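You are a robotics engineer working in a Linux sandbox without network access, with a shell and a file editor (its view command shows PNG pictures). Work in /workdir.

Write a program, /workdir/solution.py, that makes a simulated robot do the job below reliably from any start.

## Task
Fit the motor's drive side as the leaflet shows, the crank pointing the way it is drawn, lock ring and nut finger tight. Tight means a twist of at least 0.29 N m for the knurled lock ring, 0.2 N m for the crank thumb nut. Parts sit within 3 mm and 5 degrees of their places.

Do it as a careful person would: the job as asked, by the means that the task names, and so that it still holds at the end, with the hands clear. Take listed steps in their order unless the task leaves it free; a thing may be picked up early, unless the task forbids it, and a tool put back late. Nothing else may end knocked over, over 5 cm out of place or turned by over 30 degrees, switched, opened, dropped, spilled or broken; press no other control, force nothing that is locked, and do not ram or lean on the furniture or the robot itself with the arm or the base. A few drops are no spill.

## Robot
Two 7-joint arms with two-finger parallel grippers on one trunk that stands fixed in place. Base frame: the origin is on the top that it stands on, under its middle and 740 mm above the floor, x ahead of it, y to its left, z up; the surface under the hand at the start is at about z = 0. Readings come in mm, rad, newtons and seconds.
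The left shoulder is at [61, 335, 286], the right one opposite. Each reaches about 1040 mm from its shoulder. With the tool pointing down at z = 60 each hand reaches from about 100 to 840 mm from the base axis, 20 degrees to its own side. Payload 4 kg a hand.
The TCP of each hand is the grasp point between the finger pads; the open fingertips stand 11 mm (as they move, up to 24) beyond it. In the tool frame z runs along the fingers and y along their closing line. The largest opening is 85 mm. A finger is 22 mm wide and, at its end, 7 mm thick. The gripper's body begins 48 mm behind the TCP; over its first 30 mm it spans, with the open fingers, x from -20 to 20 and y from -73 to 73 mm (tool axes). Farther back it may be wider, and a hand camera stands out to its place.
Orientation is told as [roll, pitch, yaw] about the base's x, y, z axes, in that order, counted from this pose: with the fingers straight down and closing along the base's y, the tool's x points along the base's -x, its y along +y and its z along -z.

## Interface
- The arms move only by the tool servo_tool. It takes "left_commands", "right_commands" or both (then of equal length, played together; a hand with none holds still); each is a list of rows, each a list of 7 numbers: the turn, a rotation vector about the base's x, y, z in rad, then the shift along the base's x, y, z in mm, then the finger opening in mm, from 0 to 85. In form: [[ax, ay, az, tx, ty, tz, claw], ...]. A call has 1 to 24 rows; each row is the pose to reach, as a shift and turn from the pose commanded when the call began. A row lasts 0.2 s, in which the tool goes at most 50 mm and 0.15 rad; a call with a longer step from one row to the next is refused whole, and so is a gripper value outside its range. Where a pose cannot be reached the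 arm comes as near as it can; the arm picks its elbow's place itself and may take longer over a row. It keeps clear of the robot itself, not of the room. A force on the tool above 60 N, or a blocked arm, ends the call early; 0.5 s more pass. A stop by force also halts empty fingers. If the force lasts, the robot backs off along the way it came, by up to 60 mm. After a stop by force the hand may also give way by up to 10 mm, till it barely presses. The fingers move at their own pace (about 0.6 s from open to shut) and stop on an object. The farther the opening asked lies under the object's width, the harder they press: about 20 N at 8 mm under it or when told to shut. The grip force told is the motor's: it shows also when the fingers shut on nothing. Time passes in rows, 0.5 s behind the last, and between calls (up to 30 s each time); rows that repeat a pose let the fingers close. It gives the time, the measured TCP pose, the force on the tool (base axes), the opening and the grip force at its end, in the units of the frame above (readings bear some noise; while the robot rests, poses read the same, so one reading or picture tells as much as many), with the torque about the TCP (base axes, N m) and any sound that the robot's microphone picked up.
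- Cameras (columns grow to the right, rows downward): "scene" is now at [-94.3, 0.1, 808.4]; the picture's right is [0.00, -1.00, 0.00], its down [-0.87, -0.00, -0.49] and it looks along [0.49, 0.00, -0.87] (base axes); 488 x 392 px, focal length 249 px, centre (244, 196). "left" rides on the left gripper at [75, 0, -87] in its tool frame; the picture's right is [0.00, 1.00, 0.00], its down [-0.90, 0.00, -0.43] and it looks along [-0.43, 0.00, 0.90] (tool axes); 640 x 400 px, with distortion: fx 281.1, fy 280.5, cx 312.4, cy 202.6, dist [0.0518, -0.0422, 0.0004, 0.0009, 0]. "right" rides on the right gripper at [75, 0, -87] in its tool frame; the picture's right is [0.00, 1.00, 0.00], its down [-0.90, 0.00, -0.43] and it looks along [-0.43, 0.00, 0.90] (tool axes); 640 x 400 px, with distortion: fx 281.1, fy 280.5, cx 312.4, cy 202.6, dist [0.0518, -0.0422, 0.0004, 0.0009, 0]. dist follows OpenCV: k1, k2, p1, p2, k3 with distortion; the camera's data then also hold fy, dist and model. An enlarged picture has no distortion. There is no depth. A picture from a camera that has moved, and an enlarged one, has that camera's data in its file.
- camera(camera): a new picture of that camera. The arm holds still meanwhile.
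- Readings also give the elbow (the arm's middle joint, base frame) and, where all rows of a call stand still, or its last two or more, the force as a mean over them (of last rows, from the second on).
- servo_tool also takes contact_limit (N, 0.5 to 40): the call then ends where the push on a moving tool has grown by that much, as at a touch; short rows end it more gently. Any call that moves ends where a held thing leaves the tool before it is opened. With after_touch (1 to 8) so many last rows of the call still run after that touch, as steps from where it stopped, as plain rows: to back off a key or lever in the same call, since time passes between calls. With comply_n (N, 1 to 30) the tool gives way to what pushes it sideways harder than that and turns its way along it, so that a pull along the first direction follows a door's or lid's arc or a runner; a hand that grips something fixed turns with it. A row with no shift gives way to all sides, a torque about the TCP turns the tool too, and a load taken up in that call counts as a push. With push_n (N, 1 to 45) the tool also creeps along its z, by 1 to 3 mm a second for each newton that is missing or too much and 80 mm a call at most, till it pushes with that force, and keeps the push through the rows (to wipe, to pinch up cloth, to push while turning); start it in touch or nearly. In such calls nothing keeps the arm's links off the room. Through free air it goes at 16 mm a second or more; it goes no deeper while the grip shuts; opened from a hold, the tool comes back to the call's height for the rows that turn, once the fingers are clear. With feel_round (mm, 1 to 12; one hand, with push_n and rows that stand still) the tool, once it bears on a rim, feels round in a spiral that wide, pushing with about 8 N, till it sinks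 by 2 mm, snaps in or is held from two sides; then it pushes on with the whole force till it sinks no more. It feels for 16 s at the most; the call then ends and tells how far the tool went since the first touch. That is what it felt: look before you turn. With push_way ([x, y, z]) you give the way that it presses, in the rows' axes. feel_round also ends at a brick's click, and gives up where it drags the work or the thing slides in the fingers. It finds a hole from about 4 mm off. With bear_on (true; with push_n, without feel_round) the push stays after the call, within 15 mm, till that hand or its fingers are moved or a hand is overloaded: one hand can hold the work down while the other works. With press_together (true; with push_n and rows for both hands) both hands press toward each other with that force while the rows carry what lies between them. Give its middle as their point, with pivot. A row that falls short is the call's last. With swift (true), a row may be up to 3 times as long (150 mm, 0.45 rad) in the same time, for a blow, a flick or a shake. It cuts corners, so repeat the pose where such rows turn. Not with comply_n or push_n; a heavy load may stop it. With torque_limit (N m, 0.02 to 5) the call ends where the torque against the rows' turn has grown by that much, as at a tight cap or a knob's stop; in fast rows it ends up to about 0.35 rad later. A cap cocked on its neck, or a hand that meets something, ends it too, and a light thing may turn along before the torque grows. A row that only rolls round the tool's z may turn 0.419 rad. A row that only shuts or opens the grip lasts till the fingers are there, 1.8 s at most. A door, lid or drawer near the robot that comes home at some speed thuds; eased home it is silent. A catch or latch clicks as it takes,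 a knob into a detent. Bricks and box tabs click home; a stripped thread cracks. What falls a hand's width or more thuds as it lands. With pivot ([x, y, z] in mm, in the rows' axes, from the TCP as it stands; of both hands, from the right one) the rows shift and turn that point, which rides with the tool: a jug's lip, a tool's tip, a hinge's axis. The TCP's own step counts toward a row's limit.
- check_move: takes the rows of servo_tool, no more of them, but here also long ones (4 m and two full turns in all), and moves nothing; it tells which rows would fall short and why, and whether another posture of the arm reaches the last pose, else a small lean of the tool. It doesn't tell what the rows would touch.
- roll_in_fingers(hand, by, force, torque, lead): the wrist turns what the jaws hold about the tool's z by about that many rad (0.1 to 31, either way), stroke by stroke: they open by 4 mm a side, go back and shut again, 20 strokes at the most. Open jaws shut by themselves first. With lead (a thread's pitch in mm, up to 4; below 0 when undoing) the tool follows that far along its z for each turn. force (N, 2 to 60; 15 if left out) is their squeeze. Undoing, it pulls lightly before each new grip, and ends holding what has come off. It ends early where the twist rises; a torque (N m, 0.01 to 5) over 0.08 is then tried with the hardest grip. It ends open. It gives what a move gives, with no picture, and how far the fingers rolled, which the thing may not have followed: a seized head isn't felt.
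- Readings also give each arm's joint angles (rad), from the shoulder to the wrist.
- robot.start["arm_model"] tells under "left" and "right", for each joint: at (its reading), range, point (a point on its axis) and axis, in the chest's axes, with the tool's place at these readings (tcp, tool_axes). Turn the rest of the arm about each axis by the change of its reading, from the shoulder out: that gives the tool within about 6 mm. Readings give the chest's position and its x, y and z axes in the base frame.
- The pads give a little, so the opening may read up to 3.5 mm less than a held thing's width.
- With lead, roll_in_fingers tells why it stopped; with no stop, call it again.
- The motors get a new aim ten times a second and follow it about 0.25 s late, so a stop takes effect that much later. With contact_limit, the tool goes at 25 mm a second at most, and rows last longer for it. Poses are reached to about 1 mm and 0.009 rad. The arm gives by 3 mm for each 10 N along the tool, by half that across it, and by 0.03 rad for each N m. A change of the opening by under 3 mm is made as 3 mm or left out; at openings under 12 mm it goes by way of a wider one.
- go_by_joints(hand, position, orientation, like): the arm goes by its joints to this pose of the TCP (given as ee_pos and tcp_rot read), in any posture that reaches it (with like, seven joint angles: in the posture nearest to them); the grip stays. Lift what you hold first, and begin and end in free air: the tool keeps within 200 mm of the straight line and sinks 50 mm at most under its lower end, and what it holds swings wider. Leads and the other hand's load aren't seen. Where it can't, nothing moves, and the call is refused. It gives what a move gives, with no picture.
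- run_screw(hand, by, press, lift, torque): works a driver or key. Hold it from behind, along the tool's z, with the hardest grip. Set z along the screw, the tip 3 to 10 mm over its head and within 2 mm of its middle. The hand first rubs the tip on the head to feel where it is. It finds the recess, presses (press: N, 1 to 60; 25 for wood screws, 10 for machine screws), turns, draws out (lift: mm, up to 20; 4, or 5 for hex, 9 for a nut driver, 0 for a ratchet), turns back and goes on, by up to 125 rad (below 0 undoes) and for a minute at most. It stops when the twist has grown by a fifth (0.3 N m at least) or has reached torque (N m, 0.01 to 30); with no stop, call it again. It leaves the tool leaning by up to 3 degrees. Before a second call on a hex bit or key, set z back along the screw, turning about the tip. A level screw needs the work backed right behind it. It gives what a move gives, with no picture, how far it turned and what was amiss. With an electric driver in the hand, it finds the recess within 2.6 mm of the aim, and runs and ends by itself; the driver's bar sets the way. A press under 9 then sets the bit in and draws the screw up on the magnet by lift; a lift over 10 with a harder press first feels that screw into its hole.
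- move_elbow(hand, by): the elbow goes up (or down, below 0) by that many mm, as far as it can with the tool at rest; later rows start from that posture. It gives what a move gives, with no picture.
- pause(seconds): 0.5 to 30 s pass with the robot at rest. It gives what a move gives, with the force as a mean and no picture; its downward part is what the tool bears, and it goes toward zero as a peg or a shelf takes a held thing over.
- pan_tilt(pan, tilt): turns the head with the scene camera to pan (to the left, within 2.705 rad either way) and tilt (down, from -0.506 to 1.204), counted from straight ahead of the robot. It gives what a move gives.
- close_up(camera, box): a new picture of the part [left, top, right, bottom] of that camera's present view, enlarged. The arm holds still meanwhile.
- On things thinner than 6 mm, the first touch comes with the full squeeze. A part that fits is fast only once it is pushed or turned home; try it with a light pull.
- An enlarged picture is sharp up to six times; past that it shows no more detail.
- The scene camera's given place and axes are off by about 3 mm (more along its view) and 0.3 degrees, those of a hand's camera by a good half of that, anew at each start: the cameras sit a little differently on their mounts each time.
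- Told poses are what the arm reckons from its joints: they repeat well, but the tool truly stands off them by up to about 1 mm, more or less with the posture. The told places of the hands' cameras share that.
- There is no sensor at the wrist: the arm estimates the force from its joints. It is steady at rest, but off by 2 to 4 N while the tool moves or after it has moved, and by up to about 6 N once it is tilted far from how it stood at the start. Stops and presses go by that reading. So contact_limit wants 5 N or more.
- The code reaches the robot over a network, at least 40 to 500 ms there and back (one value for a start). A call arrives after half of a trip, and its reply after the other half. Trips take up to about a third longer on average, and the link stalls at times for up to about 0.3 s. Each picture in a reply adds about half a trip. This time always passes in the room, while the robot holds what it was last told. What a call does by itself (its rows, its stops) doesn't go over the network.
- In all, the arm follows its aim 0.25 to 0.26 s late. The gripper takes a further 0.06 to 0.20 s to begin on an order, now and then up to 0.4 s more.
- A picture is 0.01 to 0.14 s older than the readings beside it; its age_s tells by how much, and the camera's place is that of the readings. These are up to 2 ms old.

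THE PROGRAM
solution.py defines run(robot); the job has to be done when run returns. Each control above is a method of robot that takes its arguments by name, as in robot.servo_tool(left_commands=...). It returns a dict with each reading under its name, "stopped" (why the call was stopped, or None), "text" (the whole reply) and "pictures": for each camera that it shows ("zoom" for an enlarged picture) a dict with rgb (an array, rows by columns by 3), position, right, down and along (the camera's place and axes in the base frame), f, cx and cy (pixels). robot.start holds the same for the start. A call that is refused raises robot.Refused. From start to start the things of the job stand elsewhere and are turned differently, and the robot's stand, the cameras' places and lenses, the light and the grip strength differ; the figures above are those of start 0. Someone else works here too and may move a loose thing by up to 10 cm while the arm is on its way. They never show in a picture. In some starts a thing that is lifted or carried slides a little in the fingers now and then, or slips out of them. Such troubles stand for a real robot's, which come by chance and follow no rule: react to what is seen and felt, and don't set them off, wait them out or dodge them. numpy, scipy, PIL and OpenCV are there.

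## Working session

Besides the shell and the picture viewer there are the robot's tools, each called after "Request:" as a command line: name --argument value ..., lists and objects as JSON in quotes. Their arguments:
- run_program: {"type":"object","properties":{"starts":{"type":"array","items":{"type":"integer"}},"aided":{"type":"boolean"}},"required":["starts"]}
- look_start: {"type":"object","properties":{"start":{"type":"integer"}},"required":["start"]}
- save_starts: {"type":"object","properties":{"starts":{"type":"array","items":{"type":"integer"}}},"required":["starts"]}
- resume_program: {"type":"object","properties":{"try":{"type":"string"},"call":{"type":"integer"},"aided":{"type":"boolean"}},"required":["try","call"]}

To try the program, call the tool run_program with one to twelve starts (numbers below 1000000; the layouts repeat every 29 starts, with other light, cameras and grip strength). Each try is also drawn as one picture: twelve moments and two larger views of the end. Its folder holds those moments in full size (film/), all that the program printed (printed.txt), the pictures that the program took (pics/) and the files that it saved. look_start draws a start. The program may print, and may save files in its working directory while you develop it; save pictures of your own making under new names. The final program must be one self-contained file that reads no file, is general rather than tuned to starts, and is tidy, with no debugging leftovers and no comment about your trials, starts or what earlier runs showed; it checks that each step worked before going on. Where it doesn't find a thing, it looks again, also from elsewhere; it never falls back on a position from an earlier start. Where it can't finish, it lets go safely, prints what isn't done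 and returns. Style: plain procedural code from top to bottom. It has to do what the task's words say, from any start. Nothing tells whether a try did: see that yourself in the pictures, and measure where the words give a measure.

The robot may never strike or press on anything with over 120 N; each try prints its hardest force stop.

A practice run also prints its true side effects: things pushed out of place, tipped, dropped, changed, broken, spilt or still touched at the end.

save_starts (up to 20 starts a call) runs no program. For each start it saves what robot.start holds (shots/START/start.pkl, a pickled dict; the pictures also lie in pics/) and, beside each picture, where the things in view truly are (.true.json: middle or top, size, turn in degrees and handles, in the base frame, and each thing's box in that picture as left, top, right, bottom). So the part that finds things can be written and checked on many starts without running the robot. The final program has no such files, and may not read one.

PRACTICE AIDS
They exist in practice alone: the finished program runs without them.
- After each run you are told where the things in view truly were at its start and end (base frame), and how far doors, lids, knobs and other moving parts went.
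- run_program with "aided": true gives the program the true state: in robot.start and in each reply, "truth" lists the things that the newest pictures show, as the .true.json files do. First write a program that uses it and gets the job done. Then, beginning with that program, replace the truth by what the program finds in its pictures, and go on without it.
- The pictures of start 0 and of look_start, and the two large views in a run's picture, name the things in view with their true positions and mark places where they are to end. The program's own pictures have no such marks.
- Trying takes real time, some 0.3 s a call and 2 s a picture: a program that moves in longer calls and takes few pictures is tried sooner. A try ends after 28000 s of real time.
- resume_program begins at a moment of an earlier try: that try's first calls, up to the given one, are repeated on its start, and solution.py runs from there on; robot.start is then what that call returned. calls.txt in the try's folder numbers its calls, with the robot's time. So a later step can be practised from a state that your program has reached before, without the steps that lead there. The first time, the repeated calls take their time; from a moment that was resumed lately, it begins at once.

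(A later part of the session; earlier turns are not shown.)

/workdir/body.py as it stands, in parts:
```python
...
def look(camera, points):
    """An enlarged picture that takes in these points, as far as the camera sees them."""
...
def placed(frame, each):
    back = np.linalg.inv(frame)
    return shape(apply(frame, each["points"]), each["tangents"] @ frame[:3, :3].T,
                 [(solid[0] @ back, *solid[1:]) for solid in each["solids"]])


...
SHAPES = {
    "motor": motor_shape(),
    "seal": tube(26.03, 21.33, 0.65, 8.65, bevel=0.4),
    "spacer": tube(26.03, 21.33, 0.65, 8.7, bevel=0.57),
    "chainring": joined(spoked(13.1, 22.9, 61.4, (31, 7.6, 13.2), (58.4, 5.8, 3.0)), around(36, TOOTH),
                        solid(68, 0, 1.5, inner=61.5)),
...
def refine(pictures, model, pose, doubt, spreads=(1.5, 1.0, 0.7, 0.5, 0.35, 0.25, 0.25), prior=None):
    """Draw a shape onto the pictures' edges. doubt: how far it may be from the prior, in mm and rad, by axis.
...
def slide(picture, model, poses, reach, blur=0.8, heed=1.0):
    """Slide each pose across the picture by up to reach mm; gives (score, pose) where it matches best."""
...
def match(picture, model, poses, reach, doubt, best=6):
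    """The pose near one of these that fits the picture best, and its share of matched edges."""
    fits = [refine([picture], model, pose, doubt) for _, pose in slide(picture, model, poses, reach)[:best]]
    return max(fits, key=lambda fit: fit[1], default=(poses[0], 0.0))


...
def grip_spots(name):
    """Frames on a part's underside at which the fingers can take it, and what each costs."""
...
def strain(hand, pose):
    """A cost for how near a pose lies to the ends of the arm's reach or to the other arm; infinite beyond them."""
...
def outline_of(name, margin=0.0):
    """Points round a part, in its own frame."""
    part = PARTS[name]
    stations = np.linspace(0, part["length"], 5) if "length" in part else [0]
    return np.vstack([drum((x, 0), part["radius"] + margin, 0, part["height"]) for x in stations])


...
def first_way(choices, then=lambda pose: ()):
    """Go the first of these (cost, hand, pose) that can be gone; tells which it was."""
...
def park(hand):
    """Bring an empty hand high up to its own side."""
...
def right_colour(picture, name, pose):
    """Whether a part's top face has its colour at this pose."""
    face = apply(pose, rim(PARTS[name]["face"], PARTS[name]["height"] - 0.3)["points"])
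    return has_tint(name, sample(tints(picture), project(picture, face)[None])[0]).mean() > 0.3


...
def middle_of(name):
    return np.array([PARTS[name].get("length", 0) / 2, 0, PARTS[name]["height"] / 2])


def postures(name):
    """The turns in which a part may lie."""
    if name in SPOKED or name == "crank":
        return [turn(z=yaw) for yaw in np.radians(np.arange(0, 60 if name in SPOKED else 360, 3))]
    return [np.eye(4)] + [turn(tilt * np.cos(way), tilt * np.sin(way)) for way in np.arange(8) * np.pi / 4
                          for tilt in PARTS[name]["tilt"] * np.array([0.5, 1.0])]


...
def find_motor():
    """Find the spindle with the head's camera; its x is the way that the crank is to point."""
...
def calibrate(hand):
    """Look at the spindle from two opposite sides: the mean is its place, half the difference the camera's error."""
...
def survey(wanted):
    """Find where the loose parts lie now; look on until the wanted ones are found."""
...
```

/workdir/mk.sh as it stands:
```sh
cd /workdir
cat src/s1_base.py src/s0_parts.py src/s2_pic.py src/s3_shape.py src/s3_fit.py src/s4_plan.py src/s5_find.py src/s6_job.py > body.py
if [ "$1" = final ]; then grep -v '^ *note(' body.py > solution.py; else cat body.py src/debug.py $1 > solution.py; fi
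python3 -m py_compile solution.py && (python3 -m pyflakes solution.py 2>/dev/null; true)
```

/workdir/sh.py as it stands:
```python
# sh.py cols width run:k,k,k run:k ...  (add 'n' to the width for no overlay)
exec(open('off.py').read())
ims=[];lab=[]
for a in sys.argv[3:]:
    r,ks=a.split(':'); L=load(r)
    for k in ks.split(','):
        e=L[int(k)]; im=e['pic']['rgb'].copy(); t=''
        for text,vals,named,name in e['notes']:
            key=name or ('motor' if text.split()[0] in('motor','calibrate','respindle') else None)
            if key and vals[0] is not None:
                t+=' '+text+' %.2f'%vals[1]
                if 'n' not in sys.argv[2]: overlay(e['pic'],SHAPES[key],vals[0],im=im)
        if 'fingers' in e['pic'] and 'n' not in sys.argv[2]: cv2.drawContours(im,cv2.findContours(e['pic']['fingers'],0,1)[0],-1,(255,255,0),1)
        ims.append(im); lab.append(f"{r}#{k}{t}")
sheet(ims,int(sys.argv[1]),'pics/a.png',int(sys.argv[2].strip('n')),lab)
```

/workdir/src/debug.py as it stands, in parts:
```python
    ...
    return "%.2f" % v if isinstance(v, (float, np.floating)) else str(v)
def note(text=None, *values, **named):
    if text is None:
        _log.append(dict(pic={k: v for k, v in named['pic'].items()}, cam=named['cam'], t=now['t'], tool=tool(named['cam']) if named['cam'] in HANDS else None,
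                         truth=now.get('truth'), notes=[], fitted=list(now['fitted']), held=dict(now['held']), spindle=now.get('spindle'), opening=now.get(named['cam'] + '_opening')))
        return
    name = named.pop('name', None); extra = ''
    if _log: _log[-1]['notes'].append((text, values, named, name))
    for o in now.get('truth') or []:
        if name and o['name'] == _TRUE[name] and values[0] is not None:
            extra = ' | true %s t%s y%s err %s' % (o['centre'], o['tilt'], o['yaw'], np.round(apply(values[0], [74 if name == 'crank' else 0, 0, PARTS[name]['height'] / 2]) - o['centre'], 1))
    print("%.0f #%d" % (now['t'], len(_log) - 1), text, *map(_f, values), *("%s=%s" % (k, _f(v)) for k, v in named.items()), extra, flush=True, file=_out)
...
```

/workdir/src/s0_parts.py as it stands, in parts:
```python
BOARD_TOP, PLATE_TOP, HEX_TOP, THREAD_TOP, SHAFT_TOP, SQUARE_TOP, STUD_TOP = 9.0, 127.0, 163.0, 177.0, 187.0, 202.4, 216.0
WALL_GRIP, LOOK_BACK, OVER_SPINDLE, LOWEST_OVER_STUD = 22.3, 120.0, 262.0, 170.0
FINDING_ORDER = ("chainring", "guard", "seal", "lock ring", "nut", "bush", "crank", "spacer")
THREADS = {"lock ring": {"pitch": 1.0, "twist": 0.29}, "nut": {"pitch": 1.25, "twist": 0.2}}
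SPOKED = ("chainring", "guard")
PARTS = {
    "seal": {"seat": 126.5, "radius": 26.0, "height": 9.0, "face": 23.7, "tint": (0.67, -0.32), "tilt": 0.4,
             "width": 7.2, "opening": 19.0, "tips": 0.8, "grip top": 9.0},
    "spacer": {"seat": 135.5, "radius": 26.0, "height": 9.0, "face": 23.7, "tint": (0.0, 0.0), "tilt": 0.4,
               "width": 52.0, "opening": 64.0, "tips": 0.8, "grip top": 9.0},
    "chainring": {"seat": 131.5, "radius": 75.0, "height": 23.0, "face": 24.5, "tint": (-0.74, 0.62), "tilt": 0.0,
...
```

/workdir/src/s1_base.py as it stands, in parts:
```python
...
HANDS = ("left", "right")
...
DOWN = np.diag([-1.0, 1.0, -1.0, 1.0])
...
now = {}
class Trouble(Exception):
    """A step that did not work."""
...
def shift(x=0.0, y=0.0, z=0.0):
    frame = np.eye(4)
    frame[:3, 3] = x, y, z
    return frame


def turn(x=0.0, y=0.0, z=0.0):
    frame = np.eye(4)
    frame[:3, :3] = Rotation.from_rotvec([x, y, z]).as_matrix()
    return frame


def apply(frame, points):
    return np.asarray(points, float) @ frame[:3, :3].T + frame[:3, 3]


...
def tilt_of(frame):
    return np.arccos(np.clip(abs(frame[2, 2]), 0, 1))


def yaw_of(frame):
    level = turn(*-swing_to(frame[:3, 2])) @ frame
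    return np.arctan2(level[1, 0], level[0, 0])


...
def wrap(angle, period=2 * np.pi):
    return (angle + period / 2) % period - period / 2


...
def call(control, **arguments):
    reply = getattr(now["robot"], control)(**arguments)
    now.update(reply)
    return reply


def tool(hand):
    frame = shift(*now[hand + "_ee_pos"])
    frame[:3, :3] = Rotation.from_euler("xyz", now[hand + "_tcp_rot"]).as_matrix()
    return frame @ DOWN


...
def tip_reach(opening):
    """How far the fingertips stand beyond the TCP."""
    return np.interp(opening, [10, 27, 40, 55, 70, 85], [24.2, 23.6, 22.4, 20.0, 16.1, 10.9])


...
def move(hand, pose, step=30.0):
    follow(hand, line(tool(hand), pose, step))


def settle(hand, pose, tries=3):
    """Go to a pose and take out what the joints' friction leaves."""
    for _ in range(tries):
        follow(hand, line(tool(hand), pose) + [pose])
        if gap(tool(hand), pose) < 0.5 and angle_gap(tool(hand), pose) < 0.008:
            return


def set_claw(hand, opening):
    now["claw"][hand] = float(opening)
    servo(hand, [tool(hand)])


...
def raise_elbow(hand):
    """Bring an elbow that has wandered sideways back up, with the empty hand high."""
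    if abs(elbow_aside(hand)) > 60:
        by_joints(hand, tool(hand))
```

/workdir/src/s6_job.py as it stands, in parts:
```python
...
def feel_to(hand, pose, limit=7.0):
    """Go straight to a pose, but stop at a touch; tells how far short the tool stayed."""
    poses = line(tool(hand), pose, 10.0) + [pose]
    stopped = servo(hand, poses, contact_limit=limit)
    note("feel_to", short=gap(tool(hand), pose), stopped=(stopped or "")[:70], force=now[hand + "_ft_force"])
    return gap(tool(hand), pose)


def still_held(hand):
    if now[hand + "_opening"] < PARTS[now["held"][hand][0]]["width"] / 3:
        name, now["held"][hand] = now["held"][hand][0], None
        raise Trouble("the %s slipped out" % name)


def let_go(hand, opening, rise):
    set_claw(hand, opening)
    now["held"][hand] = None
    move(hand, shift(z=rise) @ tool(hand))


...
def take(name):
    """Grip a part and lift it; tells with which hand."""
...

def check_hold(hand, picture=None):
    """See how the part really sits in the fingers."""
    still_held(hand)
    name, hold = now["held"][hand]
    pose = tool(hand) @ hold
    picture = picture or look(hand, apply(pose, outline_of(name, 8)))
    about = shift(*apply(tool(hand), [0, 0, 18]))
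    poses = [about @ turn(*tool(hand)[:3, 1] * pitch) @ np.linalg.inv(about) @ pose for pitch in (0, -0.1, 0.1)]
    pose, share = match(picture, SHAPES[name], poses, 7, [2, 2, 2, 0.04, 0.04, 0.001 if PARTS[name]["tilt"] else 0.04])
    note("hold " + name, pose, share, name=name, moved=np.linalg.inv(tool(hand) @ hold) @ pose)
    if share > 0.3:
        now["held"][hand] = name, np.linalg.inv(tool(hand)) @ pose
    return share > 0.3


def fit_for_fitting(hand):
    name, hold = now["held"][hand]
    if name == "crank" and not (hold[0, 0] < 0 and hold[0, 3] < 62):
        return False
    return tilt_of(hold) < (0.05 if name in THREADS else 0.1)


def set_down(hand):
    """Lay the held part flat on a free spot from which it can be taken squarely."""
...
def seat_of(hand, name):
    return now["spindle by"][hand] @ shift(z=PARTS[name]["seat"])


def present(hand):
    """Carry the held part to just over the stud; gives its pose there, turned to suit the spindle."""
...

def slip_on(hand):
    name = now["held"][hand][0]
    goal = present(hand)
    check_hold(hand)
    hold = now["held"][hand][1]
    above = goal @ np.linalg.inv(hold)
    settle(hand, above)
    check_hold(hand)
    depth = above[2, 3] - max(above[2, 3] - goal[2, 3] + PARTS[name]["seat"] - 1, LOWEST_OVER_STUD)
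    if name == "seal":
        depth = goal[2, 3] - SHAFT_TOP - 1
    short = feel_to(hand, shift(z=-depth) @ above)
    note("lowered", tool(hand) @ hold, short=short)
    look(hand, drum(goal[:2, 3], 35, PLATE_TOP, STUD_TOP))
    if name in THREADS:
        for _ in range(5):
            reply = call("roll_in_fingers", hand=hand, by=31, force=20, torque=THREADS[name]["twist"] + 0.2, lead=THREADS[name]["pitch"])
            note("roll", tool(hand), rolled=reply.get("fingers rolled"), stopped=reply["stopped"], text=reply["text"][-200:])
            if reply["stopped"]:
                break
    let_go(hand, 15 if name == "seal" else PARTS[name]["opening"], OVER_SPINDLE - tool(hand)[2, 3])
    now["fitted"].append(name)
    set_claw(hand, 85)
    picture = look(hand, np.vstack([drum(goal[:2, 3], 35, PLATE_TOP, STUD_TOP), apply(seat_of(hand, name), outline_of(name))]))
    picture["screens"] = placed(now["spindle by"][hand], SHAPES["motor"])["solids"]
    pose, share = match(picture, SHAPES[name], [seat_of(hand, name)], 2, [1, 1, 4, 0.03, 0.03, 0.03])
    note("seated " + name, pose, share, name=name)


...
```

```bash
cd /workdir && cut -c1-260 $(ls -d runs/*_start0|tail -1)/notes.txt | head -120
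```

```text
0 #1 motor [402.4 -38.2 0.2] tilt(-0.0 0.0) yaw -89.8 0.50 
14 #2 calibrate left [404.2 -35.7 -0.2] tilt(0.1 0.1) yaw -90.3 0.61 
23 #3 calibrate left [404.3 -33.3 -0.6] tilt(-0.1 -0.1) yaw -89.3 0.56 
23 #3 spindle left [404.3 -34.5 0.0] tilt(-0.0 0.0) yaw -89.8 error=[-0.85, 0.84, -0.39] 
32 #4 calibrate right [404.3 -35.7 0.3] tilt(-0.0 0.1) yaw -89.9 0.59 
40 #5 calibrate right [405.2 -34.6 0.2] tilt(0.0 -0.0) yaw -89.8 0.52 
40 #5 spindle right [404.8 -35.2 0.0] tilt(-0.0 0.0) yaw -89.9 error=[0.11, 0.66, 0.28] 
49 #7 survey chainring [402.3 279.3 5.5] tilt(-0.0 0.1) yaw 26.6 0.76  | true [400.0, 279.0, 21.0] t0 y87.0 err [ 2.3  0.3 -4. ]
49 #7 survey guard [362.0 -332.4 6.1] tilt(-0.3 -0.0) yaw 60.4 0.73  | true [361.0, -331.0, 20.0] t0 y120.0 err [ 0.9 -1.4 -2.9]
49 #7 survey seal [133.9 230.4 3.2] tilt(-0.3 1.7) yaw 0.1 0.79  | true [134.0, 231.0, 5.0] t0 y-19.0 err [ 0.  -0.5  2.7]
49 #7 survey lock ring [130.5 -135.4 -5.9] tilt(-10.5 -17.8) yaw -2.0 0.76  | true [127.0, -134.0, 6.0] t0 y-114.0 err [ 1.8 -0.5 -6.8]
49 #7 survey nut [256.6 -8.7 6.1] tilt(0.7 -22.6) yaw -3.1 0.80  | true [251.0, -9.0, 16.0] t0 y-114.0 err [ 2.9  0.2 -3.4]
49 #7 survey bush [163.3 -299.4 3.6] tilt(-3.0 0.1) yaw -0.0 0.64  | true [165.0, -300.0, 5.0] t0 y49.0 err [-1.7  0.9  3. ]
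49 #7 survey crank [276.6 225.5 8.0] tilt(0.9 -4.6) yaw -89.5 0.63  | true [275.0, 151.0, 18.0] t0 y-90.0 err [ 1.6  0.4 -2.2]
49 #7 survey spacer [287.4 -139.5 4.6] tilt(2.7 -6.2) yaw 0.3 0.56  | true [285.0, -140.0, 14.0] t0 y-90.0 err [ 2.   0.3 -4.9]
67 #7 hover left [153.8 151.6 123.9] tilt(31.2 18.0) yaw 120.0 choices=43 best=96.74 lean=36.00 elbow=-1.21 
67 #8 sight seal [134.0 231.5 0.2] tilt(-0.1 -0.3) yaw 0.0 0.78 colour=True  | true [134.0, 231.0, 5.0] t0 y-19.0 err [-0.   0.5 -0.3]
70 #8 hover left [153.7 152.9 123.9] tilt(31.2 18.0) yaw 120.0 choices=41 best=91.45 lean=36.00 elbow=-1.32 
72 #9 sight seal [134.0 231.3 0.2] tilt(-0.1 -0.2) yaw 0.0 0.73 colour=True  | true [134.0, 231.0, 5.0] t0 y-19.0 err [ 0.   0.3 -0.3]
76 #9 feel_to short=0.38 stopped= force=[-0.8, -1.0, -0.5] 
77 #9 shut opening=5.50 force=17.60 
79 #10 hold seal [135.8 231.5 51.2] tilt(1.2 -1.9) yaw -0.0 0.71 moved=[1.4 -0.1 0.8] tilt(1.2 -1.9) yaw -0.0  | true [136.0, 231.0, 56.0] t2 y-21.0 err [-0.3  0.4 -0.3]
83 #10 set down [174.0 102.5 62.1] tilt(30.2 19.5) yaw 119.4 choices=190 
86 #10 feel_to short=2.69 stopped=stopped in row 5 (left hand): the force on the tool changed by as much force=[-0.4, -0.8, -0.8] 
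100 #10 hover right [184.8 98.8 145.0] tilt(0.0 -0.0) yaw 165.0 choices=400 best=5.53 lean=0.00 elbow=-77.94 
100 #11 sight seal [190.3 119.8 0.0] tilt(0.0 -0.1) yaw 0.0 0.86 colour=True  | true [191.0, 120.0, 5.0] t0 y-21.0 err [-0.7 -0.2 -0.5]
103 #11 hover right [184.6 98.2 145.0] tilt(0.0 -0.0) yaw 165.0 choices=400 best=2.89 lean=0.00 elbow=-78.23 
105 #12 sight seal [190.3 119.5 0.1] tilt(-0.1 -0.2) yaw 0.0 0.85 colour=True  | true [191.0, 120.0, 5.0] t0 y-21.0 err [-0.7 -0.5 -0.4]
110 #12 feel_to short=0.71 stopped= force=[-0.5, -0.5, 0.2] 
112 #12 shut opening=7.20 force=19.70 
113 #13 hold seal [189.8 118.4 49.6] tilt(-0.0 -0.6) yaw -0.1 0.77 moved=[-0.9 -0.3 -0.4] tilt(-0.1 -0.6) yaw 0.0  | true [190.0, 119.0, 54.0] t0 y-28.0 err [-0.2 -0.6  0.1]
118 #14 hold seal [404.8 -35.0 228.2] tilt(0.3 0.1) yaw 0.1 0.70 moved=[0.6 0.5 0.6] tilt(0.3 0.0) yaw 0.0  | true [405.0, -35.0, 233.0] t0 y-28.0 err [-0.2  0.  -0.3]
123 #15 hold seal [404.9 -36.1 227.1] tilt(-0.5 -0.2) yaw 0.2 0.70 moved=[0.0 -0.5 0.1] tilt(-0.3 -0.3) yaw 0.1  | true [405.0, -36.0, 231.0] t1 y-28.0 err [-0.1 -0.   0.6]
127 #15 feel_to short=1.59 stopped=stopped in row 5 (right hand): the force on the tool changed by as muc force=[0.5, -0.9, 0.4] 
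127 #15 lowered [404.1 -35.8 189.3] tilt(-0.1 0.2) yaw 0.1 short=1.59 
132 #17 seated seal [402.2 -33.1 125.5] tilt(0.8 0.6) yaw -89.9 0.23  | true [405.0, -37.0, 159.0] t22 y-23.0 err [ -2.7   3.9 -29. ]
136 #17 hover right [287.0 -139.7 150.3] tilt(0.0 -0.0) yaw 165.0 choices=192 best=5.60 lean=0.00 elbow=-43.78 
136 #18 sight spacer [284.2 -140.4 8.6] tilt(0.1 0.1) yaw 0.0 0.87 colour=True  | true [285.0, -140.0, 14.0] t0 y-90.0 err [-0.8 -0.5 -0.9]
139 #18 hover right [284.3 -140.5 150.3] tilt(0.0 -0.0) yaw 165.0 choices=195 best=5.19 lean=0.00 elbow=-42.37 
141 #19 sight spacer [284.3 -140.4 8.8] tilt(0.0 -0.0) yaw -0.0 0.91 colour=True  | true [285.0, -140.0, 14.0] t0 y-90.0 err [-0.7 -0.4 -0.7]
145 #19 feel_to short=0.26 stopped= force=[-0.8, -1.0, 0.4] 
146 #19 shut opening=52.00 force=19.70 
148 #20 hold spacer [284.2 -140.5 59.4] tilt(0.0 0.2) yaw 0.0 0.88 moved=[-0.2 0.2 -0.0] tilt(0.0 0.3) yaw 0.0  | true [285.0, -140.0, 64.0] t0 y-90.0 err [-0.8 -0.5 -0.1]
153 #21 hold spacer [404.6 -35.0 228.0] tilt(-0.4 0.2) yaw 0.0 0.80 moved=[0.1 -0.3 -0.1] tilt(-0.1 -0.1) yaw -0.0  | true [405.0, -34.0, 233.0] t0 y-90.0 err [-0.4 -1.  -0.5]
158 #22 hold spacer [404.9 -34.4 227.5] tilt(0.2 0.2) yaw 0.0 0.80 moved=[0.2 0.1 -0.0] tilt(0.0 0.1) yaw -0.0  | true [405.0, -34.0, 232.0] t0 y-90.0 err [-0.1 -0.4 -0. ]
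162 #22 feel_to short=19.42 stopped=stopped in row 8 (right hand): the force on the tool changed by as muc force=[-0.5, -0.8, -0.7] 
162 #22 lowered [405.6 -35.4 167.7] tilt(-0.4 0.1) yaw 0.0 short=19.42 
167 #24 seated spacer [402.6 -34.5 134.7] tilt(1.5 1.8) yaw -89.9 0.34  | true [405.0, -36.0, 166.0] t14 y-89.0 err [ -2.2   1.4 -26.8]
175 #24 hover left [402.3 279.3 163.3] tilt(0.0 -0.0) yaw 86.6 choices=92 best=1.61 lean=0.00 elbow=-17.17 
175 #25 sight chainring [399.4 279.6 9.6] tilt(0.1 -0.1) yaw 26.6 0.62 colour=True  | true [400.0, 279.0, 21.0] t0 y87.0 err [-0.7  0.6  0.1]
177 #25 hover left [399.4 279.7 163.3] tilt(0.0 -0.0) yaw 86.6 choices=95 best=1.49 lean=0.00 elbow=-16.09 
179 #26 sight chainring [399.8 279.7 9.4] tilt(0.2 0.0) yaw 26.6 0.62 colour=True  | true [400.0, 279.0, 21.0] t0 y87.0 err [-0.2  0.6 -0.1]
183 #26 feel_to short=0.56 stopped= force=[0.1, 0.2, 0.7] 
185 #26 shut opening=55.90 force=19.60 
187 #27 hold chainring [400.3 279.5 58.5] tilt(0.5 0.6) yaw 26.8 0.59 moved=[0.3 -0.3 -0.7] tilt(0.7 0.3) yaw 0.3  | true [400.0, 279.0, 70.0] t0 y87.0 err [0.4 0.4 0. ]
192 #28 hold chainring [404.1 -34.7 228.0] tilt(-1.6 -0.5) yaw 29.5 0.55 moved=[0.3 0.1 0.4] tilt(-1.5 0.3) yaw -0.3  | true [404.0, -35.0, 240.0] t1 y90.0 err [ 0.   0.6 -0.5]
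194 #29 hold chainring [403.9 -34.7 228.0] tilt(1.7 0.5) yaw 30.7 0.55 moved=[-0.2 0.1 0.1] tilt(1.5 -0.3) yaw 0.3  | true [404.0, -36.0, 240.0] t1 y91.0 err [-0.   0.9 -0.5]
200 #29 feel_to short=0.95 stopped= force=[-0.3, 0.7, 1.1] 
200 #29 lowered [404.9 -33.8 135.1] tilt(0.2 0.0) yaw 30.4 short=0.95 
205 #31 seated chainring [404.7 -33.7 131.3] tilt(0.4 0.5) yaw -89.4 0.60  | true [405.0, -35.0, 143.0] t0 y90.0 err [-0.1  1.2 -0.2]
213 #31 hover right [361.9 -332.4 163.3] tilt(0.0 -0.0) yaw 90.4 choices=99 best=1.57 lean=0.00 elbow=-13.29 
213 #32 sight guard [360.3 -330.4 8.6] tilt(0.2 0.3) yaw 60.1 0.60 colour=True  | true [361.0, -331.0, 20.0] t0 y120.0 err [-0.6  0.5 -0.4]
216 #32 hover right [360.3 -330.5 163.3] tilt(0.0 0.0) yaw 90.1 choices=99 best=1.58 lean=0.00 elbow=-13.62 
217 #33 sight guard [360.2 -330.9 9.1] tilt(0.4 -0.2) yaw 60.3 0.60 colour=True  | true [361.0, -331.0, 20.0] t0 y120.0 err [-0.8  0.1  0.1]
221 #33 feel_to short=0.55 stopped= force=[0.1, -1.7, -0.7] 
223 #33 shut opening=55.90 force=19.30 
225 #34 hold guard [359.8 -331.0 59.1] tilt(0.4 -0.1) yaw 60.3 0.62 moved=[-0.5 0.3 -0.8] tilt(0.3 -0.3) yaw -0.1  | true [361.0, -331.0, 70.0] t0 y120.0 err [-1.2 -0.1  0.1]
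231 #35 hold guard [404.1 -34.7 227.5] tilt(-0.0 0.4) yaw 89.6 0.57 moved=[0.5 -0.0 0.9] tilt(0.2 0.1) yaw -0.1  | true [405.0, -34.0, 239.0] t0 y150.0 err [-0.8 -0.7 -0.5]
235 #36 hold guard [405.5 -35.0 227.1] tilt(-0.0 -0.1) yaw 90.7 0.58 moved=[-0.2 0.2 -0.5] tilt(0.0 0.1) yaw 0.2  | true [406.0, -35.0, 238.0] t1 y151.0 err [-0.5 -0.   0.1]
240 #36 feel_to short=1.20 stopped= force=[-0.2, -0.5, 3.5] 
240 #36 lowered [404.6 -34.8 143.1] tilt(-0.1 -0.1) yaw 90.0 short=1.20 
246 #38 seated guard [404.3 -34.9 142.9] tilt(0.6 -0.0) yaw -89.9 0.55  | true [405.0, -34.0, 154.0] t0 y150.0 err [-0.8 -1.  -0.1]
257 #38 hover left [128.8 -134.5 142.9] tilt(0.0 -0.0) yaw 90.0 choices=160 best=29.02 lean=0.00 elbow=16.27 
257 #39 sight lock ring [126.7 -133.3 1.2] tilt(0.6 -0.3) yaw 0.0 0.56 colour=True  | true [127.0, -134.0, 6.0] t0 y-114.0 err [-0.3  0.7  0.7]
260 #39 hover left [126.7 -132.8 142.9] tilt(0.0 -0.0) yaw 90.0 choices=161 best=28.52 lean=0.00 elbow=16.01 
261 #40 sight lock ring [127.1 -133.3 0.7] tilt(0.2 0.2) yaw -0.0 0.65 colour=True  | true [127.0, -134.0, 6.0] t0 y-114.0 err [0.1 0.7 0.2]
265 #40 feel_to short=0.59 stopped= force=[0.3, -1.1, 0.3] 
267 #40 shut opening=46.40 force=20.00 
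269 #41 hold lock ring [127.2 -133.7 50.3] tilt(0.3 0.3) yaw 0.0 0.68 moved=[0.1 -0.5 0.1] tilt(0.3 0.3) yaw 0.0  | true [127.0, -134.0, 55.0] t0 y-114.0 err [0.2 0.3 0.8]
274 #42 hold lock ring [403.8 -34.5 225.9] tilt(-0.6 -0.4) yaw 0.5 0.64 moved=[-0.0 -0.3 -2.6] tilt(-0.5 0.0) yaw 0.0  | true [404.0, -34.0, 231.0] t1 y-114.0 err [-0.2 -0.5  0.4]
279 #43 hold lock ring [404.5 -34.0 227.6] tilt(0.0 0.1) yaw 0.5 0.61 moved=[-0.5 0.6 0.4] tilt(0.1 0.0) yaw 0.0  | true [405.0, -34.0, 233.0] t0 y-114.0 err [-0.5 -0.   0.1]
283 #43 feel_to short=5.29 stopped=stopped in row 8 (left hand): the force on the tool changed by as much force=[-0.3, -0.9, 2.8] 
283 #43 lowered [405.0 -35.2 169.7] tilt(0.4 -0.1) yaw 0.0 short=5.29 
Traceback (most recent call last):
  File "solution.py", line 1151, in run
    try: _run(robot)
         ~~~~^^^^^^^
  File "solution.py", line 1115, in run
    slip_on(hand)
    ~~~~~~~^^^^^^
  File "solution.py", line 1082, in slip_on
    note("roll", tool(hand), rolled=reply.get("fingers rolled"), stopped=reply["stopped"], text=reply["text"][-200:])
    ~~~~^^^^^^^^^^^^^^^^^^^^^^^^^^^^^^^^^^^^^^^^^^^^^^^^^^^^^^^^^^^^^^^^^^^^^^^^^^^^^^^^^^^^^^^^^^^^^^^^^^^^^^^^^^^^^
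TypeError: note() got multiple values for argument 'text'
```

```bash
cd /workdir && grep -v -E "survey|calibrate" runs/022_start36/notes.txt | cut -c1-220 | grep -E "seal|feel|lowered|seated|TROUBLE|guard|shut|check" | tail -32; python3 sh.py 4 440 022_start0:13,15,16,17,23,24,29,31 022_start36:13,14,15,16
```

```text
54 #8 sight seal [295.6 384.3 0.2] tilt(-0.4 0.2) yaw -0.0 0.77 colour=True  | true [296.0, 385.0, 5.0] t0 y-172.0 err [-0.4 -0.7 -0.3]
58 #9 sight seal [295.5 384.5 -0.0] tilt(-0.1 -0.3) yaw 0.0 0.76 colour=True  | true [296.0, 385.0, 5.0] t0 y-172.0 err [-0.5 -0.5 -0.5]
61 #9 feel_to short=0.31 stopped= force=[-0.4, 1.6, -0.7] 
63 #9 shut opening=7.20 force=34.80 
64 #10 hold seal [294.3 383.8 50.4] tilt(0.7 1.4) yaw 0.0 0.70 moved=[-0.5 -0.6 0.1] tilt(0.3 1.2) yaw -0.1  | true [295.0, 385.0, 55.0] t1 y-170.0 err [-0.6 -1.3 -0.1]
72 #11 hold seal [404.2 -35.6 229.3] tilt(-0.9 0.2) yaw -29.9 0.65 moved=[0.5 0.4 0.2] tilt(-1.1 -0.7) yaw -0.0  | true [405.0, -35.0, 234.0] t0 y160.0 err [-0.8 -0.6 -0.2]
75 #12 hold seal [404.2 -35.7 228.1] tilt(1.0 -0.4) yaw -30.2 0.65 moved=[-0.1 -0.2 -0.0] tilt(0.7 0.2) yaw 0.0  | true [404.0, -35.0, 233.0] t1 y159.0 err [ 0.2 -0.8 -0.4]
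78 #12 feel_to short=2.73 stopped=stopped in row 6 (left hand): the force on the tool changed by as much force=[0.0, -0.5, 1.3] 
78 #12 lowered [406.7 -36.9 189.2] tilt(-0.1 -0.0) yaw -29.7 short=2.73 
83 #14 seated seal [402.5 -37.0 129.3] tilt(-0.5 0.5) yaw -89.9 0.22  | true [405.0, -36.0, 160.0] t18 y157.0 err [ -2.5  -0.9 -26.2]
108 #16 feel_to short=1.02 stopped= force=[-0.3, 0.0, 1.1] 
110 #16 shut opening=52.00 force=34.90 
123 #19 feel_to short=15.96 stopped=stopped in row 8 (right hand): the force on the tool changed by as muc force=[-0.4, 0.6, 1.3] 
123 #19 lowered [403.9 -35.4 164.2] tilt(-0.0 -0.3) yaw -14.6 short=15.96 
127 #21 seated spacer [405.8 -38.4 136.6] tilt(-1.5 -1.9) yaw -89.6 0.25  | true [406.0, -35.0, 165.0] t11 y120.0 err [ -0.3  -3.3 -23.9]
142 #23 feel_to short=0.81 stopped= force=[-0.2, -0.7, 0.7] 
144 #23 shut opening=56.00 force=34.60 
159 #26 feel_to short=0.41 stopped= force=[0.5, 0.0, 0.3] 
159 #26 lowered [404.7 -36.4 134.0] tilt(-0.3 0.0) yaw 30.1 short=0.41 
164 #28 seated chainring [404.1 -36.3 131.1] tilt(0.2 0.7) yaw -90.1 0.61  | true [405.0, -35.0, 143.0] t0 y-30.0 err [-0.8 -1.3 -0.4]
171 #29 sight guard [427.8 -315.3 8.6] tilt(-0.4 0.2) yaw 7.8 0.53 colour=True  | true [429.0, -314.0, 20.0] t0 y68.0 err [-1.2 -1.2 -0.4]
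175 #30 sight guard [427.6 -314.7 8.8] tilt(-0.2 0.0) yaw 7.9 0.53 colour=True  | true [429.0, -314.0, 20.0] t0 y68.0 err [-1.4 -0.6 -0.2]
179 #30 feel_to short=0.52 stopped= force=[0.0, 0.1, 0.0] 
180 #30 shut opening=56.00 force=34.80 
182 #31 hold guard [427.7 -314.3 58.7] tilt(-0.3 0.0) yaw 7.7 0.57 moved=[-0.6 -0.3 -0.4] tilt(-0.2 0.2) yaw -0.1  | true [429.0, -313.0, 70.0] t0 y68.0 err [-1.3 -1.2 -0.3]
184 #31 TROUBLE the right arm was stopped: stopped in row 3 (right hand): the held thing left the tool; the commanded pose is now the measured one 
```

View /workdir/pics/a.png

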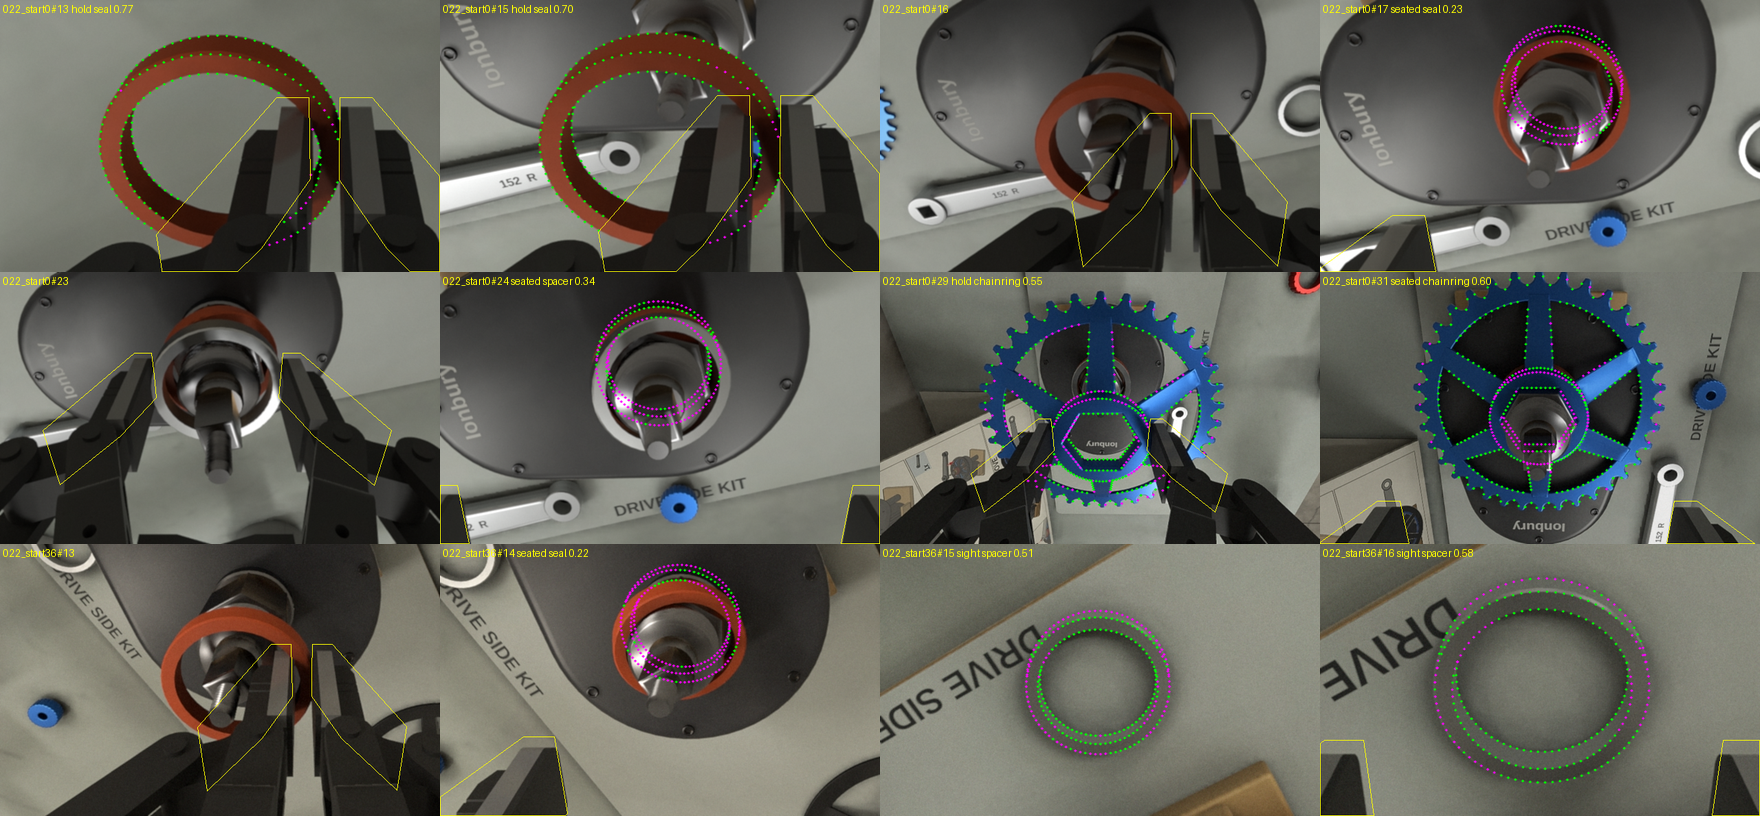

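```bash
cd /workdir && python3 - <<'E'
s=open('src/s1_base.py').read()
a=s.index('def settle('); b=s.index('def set_claw(')
s=s[:a]+s[b:]
open('src/s1_base.py','w').write(s)
s=open('src/s6_job.py').read()
a=s.index('def check_hold('); b=s.index('def fit_for_fitting(')
s=s[:a]+'''def check_hold(hand):
    """See how the part really sits in the fingers."""
    still_held(hand)
    name, hold = now["held"][hand]
    pose, yaw_doubt = tool(hand) @ hold, 0.001 if PARTS[name]["tilt"] else 0.04
    picture = look(hand, apply(pose, outline_of(name, 8)))
    about = shift(*apply(tool(hand), [0, 0, 18]))
    poses = [about @ turn(*tool(hand)[:3, 1] * pitch) @ np.linalg.inv(about) @ pose for pitch in (0, -0.1, 0.1, -0.2, 0.2)]
    pose, share = match(picture, SHAPES[name], poses + [shift(z=-4) @ pose], 9, [3, 3, 3, 0.04, 0.04, yaw_doubt])
    hold = np.linalg.inv(tool(hand)) @ pose
    note("hold " + name, pose, share, name=name, moved=np.linalg.inv(now["held"][hand][1]) @ hold, pitch=np.degrees(tilt_of(hold)))
    if share < 0.3:
        raise Trouble("the %s is not to be seen in the fingers" % name)
    if tilt_of(hold) < 0.03:
        square = tool(hand) @ shift(*hold[:3, 3]) @ DOWN @ turn(z=yaw_of(DOWN @ hold))
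        pose = refine([picture], SHAPES[name], square, [3, 3, 3, 1e-4, 1e-4, yaw_doubt])[0]
    now["held"][hand] = name, np.linalg.inv(tool(hand)) @ pose


'''+s[b:]
a=s.index('def slip_on(')
s=s[:a]+'''def lower(hand, goal):
    """Slide the held part down the spindle, feeling about where it catches."""
    name, hold = now["held"][hand]
    aimed = goal @ np.linalg.inv(hold)
    end = max(PARTS[name]["seat"] - 1, LOWEST_OVER_STUD + goal[2, 3] - aimed[2, 3])
    enough = THREADS[name]["entered"] if name in THREADS else end + 3.5
    if name == "seal" and abs(hold[1, 3]) > 10:
        end = enough = SHAFT_TOP + 5
    nudges = [shift()] + [shift(size * np.cos(way), size * np.sin(way)) @ turn(z=0 if PARTS[name]["tilt"] else 0.025 * np.cos(3 * way))
                          for size in (1.0, 2.2) for way in np.arange(6) * np.pi / 3]
    for nudge in nudges:
        level = shift(z=-goal[2, 3]) @ goal @ nudge
        height = (tool(hand) @ hold)[2, 3] + (0 if nudge is nudges[0] else 2.5)
        move(hand, shift(z=height) @ level @ np.linalg.inv(hold))
        feel_to(hand, shift(z=end) @ level @ np.linalg.inv(hold))
        still_held(hand)
        note("lowered", tool(hand) @ hold, enough=enough)
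        if (tool(hand) @ hold)[2, 3] < enough + 1.5:
            return
    raise Trouble("the %s does not go onto the spindle" % name)


def screw_down(hand, name):
    """Turn a threaded part until it is tight."""
    for _ in range(6):
        reply = call("roll_in_fingers", hand=hand, by=31, force=20, torque=THREADS[name]["twist"] + 0.2, lead=THREADS[name]["pitch"])
        note("roll", tool(hand), rolled=reply.get("fingers rolled"), stopped=reply["stopped"], keys=[k + str(reply[k]) for k in reply if "left" not in k and "right" not in k][3:][-5:-2])
        if reply["stopped"]:
            break


def on_spindle(hand, name):
    """Look from above; gives the pose of the part on the spindle, or None if it is not there."""
    spindle, part = now["spindle by"][hand], PARTS[name]
    picture = look(hand, np.vstack([apply(spindle @ shift(z=z), outline_of(name, 6)) for z in (part["seat"], STUD_TOP - 10)]))
    picture["screens"] = placed(spindle, SHAPES["motor"])["solids"]
    turns = postures(name) if name != "crank" else [turn(z=yaw) for yaw in np.radians(np.arange(-12, 13, 2))]
    poses = [spindle @ shift(z=z + middle_of(name)[2]) @ each @ shift(z=-middle_of(name)[2])
             for z in np.arange(part["seat"], STUD_TOP + 3, 5) for each in turns if tilt_of(each) < 0.45]
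    doubt = [2, 2, 3, 0.08, 0.08, 0.001 if part["tilt"] else 0.03]
    fits = [refine([picture], SHAPES[name], pose, doubt) for _, pose in slide(picture, SHAPES[name], poses, 2)[:12]]
    home = refine([picture], SHAPES[name], seat_of(hand, name), [1, 1, 2, 0.01, 0.01, doubt[5]])
    fits = [fit for fit in [(home[0], 1.25 * home[1])] + fits if right_colour(picture, name, fit[0])]
    pose, share = max(fits, key=lambda fit: fit[1], default=(None, 0.0))
    note("on spindle " + name, pose, share, name=name, home=home[1])
    return pose if share > 0.33 else None


def is_home(hand, name, pose):
    seat = seat_of(hand, name)
    period = 2 * np.pi if name == "crank" else np.pi / 3
    turned = 0 if PARTS[name]["tilt"] else abs(wrap(yaw_of(pose) - yaw_of(seat), period))
    return abs(pose[2, 3] - seat[2, 3]) < 2.5 and tilt_of(pose) < 0.07 and turned < 0.08


def take_again(hand, name, pose):
    """Grip a part that hangs on the spindle, across its tilt, so that the fingers level it."""
    part, spindle = PARTS[name], now["spindle by"][hand]
    width = 2 * part["radius"] if part["tilt"] else part["width"]
    height = max(apply(pose, middle_of(name) * [0, 0, 1])[2] - middle_of(name)[2], part["seat"])
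    level = shift(*spindle[:2, 3], height) @ turn(z=yaw_of(pose))
    if name == "crank":
        spots = [grip_spots(name)[0][0]]
    elif tilt_of(pose) > 0.05:
        spots = [turn(z=np.arctan2(pose[1, 2], pose[0, 2]) - yaw_of(pose) + side * np.pi / 2) for side in (-1, 1)]
    else:
        spots = [turn(z=yaw) for yaw in np.arange(12) * np.pi / 6]
    grip = min((level @ spot @ shift(z=part["tips"] + tip_reach(width)) @ DOWN for spot in spots), key=lambda grip: strain(hand, grip))
    grip[2, 3] = max(grip[2, 3], LOWEST_OVER_STUD)
    now["claw"][hand] = width + 16
    first_way([(0, hand, shift(z=OVER_SPINDLE - grip[2, 3]) @ grip)])
    if feel_to(hand, grip) > 4:
        raise Trouble("the fingers met something beside the %s" % name)
    set_claw(hand, width - 9)
    note("again", tool(hand), opening=now[hand + "_opening"], force=now[hand + "_grasp_force"])
    now["held"][hand] = name, np.linalg.inv(tool(hand)) @ level
    period = 2 * np.pi if name == "crank" else np.pi / 3
    return level @ turn(z=0 if part["tilt"] else wrap(yaw_of(spindle) - yaw_of(level), period))


def put_on(hand, goal):
    """Lower the held part to its seat, screw it down if it has a thread, and let go."""
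    name, hold = now["held"][hand]
    lower(hand, goal)
    if name in THREADS:
        screw_down(hand, name)
    by_wall = name == "seal" and abs(hold[1, 3]) > 10
    let_go(hand, 15 if by_wall else now[hand + "_opening"] + 12, OVER_SPINDLE - tool(hand)[2, 3])
    set_claw(hand, 85)


def fit(name):
    """One try at fitting a part."""
    for _ in range(3):
        if name not in now["places"]:
            survey([name])
        if name not in now["places"]:
            raise Trouble("the %s is not to be seen" % name)
        hand = take(name)
        check_hold(hand)
        if fit_for_fitting(hand):
            break
        set_down(hand)
    else:
        raise Trouble("the %s does not sit square in the fingers" % name)
    goal = present(hand)
    check_hold(hand)
    put_on(hand, goal)
    for _ in range(3):
        pose = on_spindle(hand, name)
        if pose is None:
            raise Trouble("the %s is not on the spindle" % name)
        if is_home(hand, name, pose):
            return
        put_on(hand, take_again(hand, name, pose))
    raise Trouble("the %s does not seat" % name)


def get_clear(hand):
    """After trouble: lift the hand, and lay down what it still holds."""
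    if now["held"][hand] and now[hand + "_opening"] < PARTS[now["held"][hand][0]]["width"] / 3:
        now["held"][hand] = None
    over_motor = np.linalg.norm(tool(hand)[:2, 3] - now["spindle"][:2, 3]) < 120
    move(hand, shift(z=max(0.0, (OVER_SPINDLE + 10 if over_motor else 110) - tool(hand)[2, 3])) @ tool(hand))
    if now["held"][hand]:
        set_down(hand)


def run(robot):
    now.update(robot.start, robot=robot, lenses=dict(robot.start["pictures"]), fitted=[], places={})
    now.update({"claw": dict.fromkeys(HANDS, 85.0), "held": dict.fromkeys(HANDS), "failed grips": [], "false finds": {},
                "start tools": {hand: tool(hand) for hand in HANDS}, "spindle by": {},
                "camera error": {camera: np.zeros(3) for camera in now["lenses"]}})
    find_motor()
    for hand in HANDS:
        raise_elbow(hand)
    for hand in HANDS:
        calibrate(hand)
    survey(PARTS)
    for name in PARTS:
        for attempt in range(4):
            try:
                fit(name)
                now["fitted"].append(name)
                break
            except Trouble as trouble:
                note("TROUBLE %s" % trouble)
                for hand in HANDS:
                    get_clear(hand)
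        else:
            return
    for hand in HANDS:
        park(hand)
'''
open('src/s6_job.py','w').write(s)
s=open('src/s0_parts.py').read()
s=s.replace('"twist": 0.29}','"twist": 0.29, "entered": 172.0}').replace('"twist": 0.2}','"twist": 0.2, "entered": 214.0}')
open('src/s0_parts.py','w').write(s)
s=open('src/debug.py').read()
s=s.replace("def note(text=None, *values, **named):\n    if text is None:","def note(*values, **named):\n    text, values = (values[0], values[1:]) if values else (None, ())\n    if text is None:")
open('src/debug.py','w').write(s)
E
sh mk.sh
```

```text
(no output)
```

Request:
run_program --starts '[0,33,36,13]' --aided true

```text
start 0: the program ran to its end; ended at 198 s after 113 calls; force stops 0; side effects: none; picture: runs/023_start0/film.png
truly, at the start (base frame, mm): dust seal middle [134.0, 231.0, 5.0], turned -19.0 degrees; chainring spacer middle [285.0, -140.0, 14.0], turned -90.0 degrees; dished chainring middle [400.0, 279.0, 21.0], turned 87.0 degrees; chain guard middle [361.0, -331.0, 20.0], turned 120.0 degrees; spindle bush middle [165.0, -300.0, 5.0], turned 49.0 degrees; short crank middle [275.0, 151.0, 18.0], turned -90.0 degrees; knurled lock ring middle [127.0, -134.0, 6.0], turned -114.0 degrees; crank thumb nut middle [251.0, -9.0, 16.0], turned -114.0 degrees; cradled motor middle [405.0, -5.0, 113.0], turned -90.0 degrees; drive kit board middle [375.0, -10.0, 5.0], turned -90.0 degrees; motor leaflet middle [625.0, 256.0, 133.0], turned -90.0 degrees
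truly, at the end (base frame, mm): dust seal middle [405.0, -36.0, 158.0], turned -14.0 degrees; chainring spacer middle [285.0, -140.0, 14.0], turned -90.0 degrees; dished chainring middle [400.0, 279.0, 21.0], turned 87.0 degrees; chain guard middle [361.0, -331.0, 20.0], turned 120.0 degrees; spindle bush middle [165.0, -300.0, 5.0], turned 49.0 degrees; short crank middle [275.0, 151.0, 18.0], turned -90.0 degrees; knurled lock ring middle [127.0, -134.0, 6.0], turned -114.0 degrees; crank thumb nut middle [251.0, -9.0, 16.0], turned -114.0 degrees; cradled motor middle [405.0, -5.0, 113.0], turned -90.0 degrees; drive kit board middle [375.0, -10.0, 5.0], turned -90.0 degrees; motor leaflet middle [625.0, 256.0, 133.0], turned -90.0 degrees
CRASH run_path>.Trouble: the right arm was stopped: stopped in row 2 (right hand): the held thing left the tool; the commanded pose is now the measured one

END fitted 0 t 198 real 458 cpu 20

start 33: the program ran to its end; ended at 280 s after 158 calls; force stops 0; side effects: none; picture: runs/023_start33/film.png
truly, at the start (base frame, mm): dust seal middle [158.0, 290.0, 5.0], turned -106.0 degrees; chainring spacer middle [164.0, -164.0, 5.0], turned -112.0 degrees; dished chainring middle [415.0, 307.0, 21.0], turned -106.0 degrees; chain guard middle [460.0, -327.0, 20.0], turned -97.0 degrees; spindle bush middle [278.0, -378.0, 10.0], turned -69.0 degrees; short crank middle [199.0, 181.0, 15.0], turned 180.0 degrees; knurled lock ring middle [289.0, -161.0, 15.0], turned 140.0 degrees; crank thumb nut middle [161.0, -73.0, 7.0], turned 78.0 degrees; cradled motor middle [405.0, -5.0, 113.0], turned -90.0 degrees; motor leaflet middle [632.0, 250.0, 133.0], turned -90.0 degrees; drive kit board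 middle [375.0, -10.0, 5.0], turned -90.0 degrees
truly, at the end (base frame, mm): dust seal middle [405.0, -35.0, 131.0], turned -100.0 degrees; chainring spacer middle [405.0, -35.0, 140.0], turned -112.0 degrees; dished chainring middle [405.0, -35.0, 143.0], turned -90.0 degrees; chain guard middle [405.0, -35.0, 154.0], turned -30.0 degrees; spindle bush middle [278.0, -378.0, 10.0], turned -69.0 degrees; short crank middle [199.0, 181.0, 15.0], turned 180.0 degrees; knurled lock ring middle [405.0, -35.0, 172.0], turned 0.0 degrees; crank thumb nut middle [161.0, -73.0, 7.0], turned 78.0 degrees; cradled motor middle [405.0, -5.0, 113.0], turned -90.0 degrees; drive kit board middle [375.0, -10.0, 5.0], turned -90.0 degrees; motor leaflet middle [632.0, 250.0, 133.0], turned -90.0 degrees
CRASH ._core._exceptions._UFuncNoLoopError: ufunc 'multiply' did not contain a loop with signature matching types (dtype('<U28'), dtype('float64')) -> None

END fitted 4 t 280 real 675 cpu 25

start 36: the program ran to its end; ended at 352 s after 236 calls; force stops 0; side effects: none; picture: runs/023_start36/film.png
truly, at the start (base frame, mm): dust seal middle [296.0, 385.0, 5.0], turned -172.0 degrees; chainring spacer middle [276.0, 50.0, 14.0], turned 134.0 degrees; dished chainring middle [407.0, 240.0, 21.0], turned -3.0 degrees; chain guard middle [429.0, -314.0, 20.0], turned 68.0 degrees; spindle bush middle [158.0, -325.0, 5.0], turned 146.0 degrees; short crank middle [211.0, 176.0, 16.0], turned -170.0 degrees; knurled lock ring middle [202.0, -227.0, 6.0], turned 161.0 degrees; crank thumb nut middle [135.0, -64.0, 7.0], turned 36.0 degrees; cradled motor middle [405.0, -5.0, 113.0], turned -90.0 degrees; drive kit board middle [375.0, -10.0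, 5.0], turned -90.0 degrees; motor leaflet middle [623.0, 242.0, 133.0], turned -90.0 degrees
truly, at the end (base frame, mm): dust seal middle [409.0, -35.0, 168.0], turned 161.0 degrees; chainring spacer middle [276.0, 50.0, 14.0], turned 134.0 degrees; dished chainring middle [407.0, 240.0, 21.0], turned -3.0 degrees; chain guard middle [429.0, -314.0, 20.0], turned 68.0 degrees; spindle bush middle [158.0, -325.0, 5.0], turned 146.0 degrees; short crank middle [210.0, 176.0, 16.0], turned -170.0 degrees; knurled lock ring middle [202.0, -227.0, 6.0], turned 161.0 degrees; crank thumb nut middle [135.0, -64.0, 7.0], turned 36.0 degrees; motor leaflet middle [623.0, 242.0, 133.0], turned -90.0 degrees; cradled motor middle [405.0, -5.0, 113.0], turned -90.0 degrees
END fitted 0 t 352 real 704 cpu 41

start 13: the program ran to its end; ended at 373 s after 315 calls; force stops 0; side effects: none; picture: runs/023_start13/film.png
truly, at the start (base frame, mm): dust seal middle [229.0, 338.0, 10.0], turned 92.0 degrees; chainring spacer middle [251.0, -140.0, 14.0], turned -113.0 degrees; dished chainring middle [431.0, 303.0, 21.0], turned 90.0 degrees; chain guard middle [432.0, -257.0, 20.0], turned -90.0 degrees; spindle bush middle [237.0, -338.0, 12.0], turned -88.0 degrees; short crank middle [226.0, 177.0, 17.0], turned -146.0 degrees; knurled lock ring middle [232.0, -223.0, 12.0], turned -91.0 degrees; crank thumb nut middle [233.0, -47.0, 12.0], turned -135.0 degrees; cradled motor middle [405.0, -5.0, 113.0], turned -90.0 degrees; motor leaflet middle [625.0, 260.0, 133.0], turned -90.0 degrees; drive kit board middle [375.0, -10.0, 5.0], turned -90.0 degrees
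truly, at the end (base frame, mm): dust seal middle [406.0, -36.0, 158.0], turned 167.0 degrees; chainring spacer middle [251.0, -140.0, 14.0], turned -113.0 degrees; dished chainring middle [431.0, 303.0, 21.0], turned 90.0 degrees; chain guard middle [432.0, -257.0, 20.0], turned -90.0 degrees; spindle bush middle [237.0, -338.0, 12.0], turned -88.0 degrees; short crank middle [226.0, 176.0, 17.0], turned -146.0 degrees; knurled lock ring middle [232.0, -223.0, 12.0], turned -91.0 degrees; crank thumb nut middle [233.0, -47.0, 12.0], turned -135.0 degrees; motor leaflet middle [625.0, 260.0, 133.0], turned -90.0 degrees; cradled motor middle [405.0, -5.0, 113.0], turned -90.0 degrees
END fitted 0 t 373 real 762 cpu 56
```

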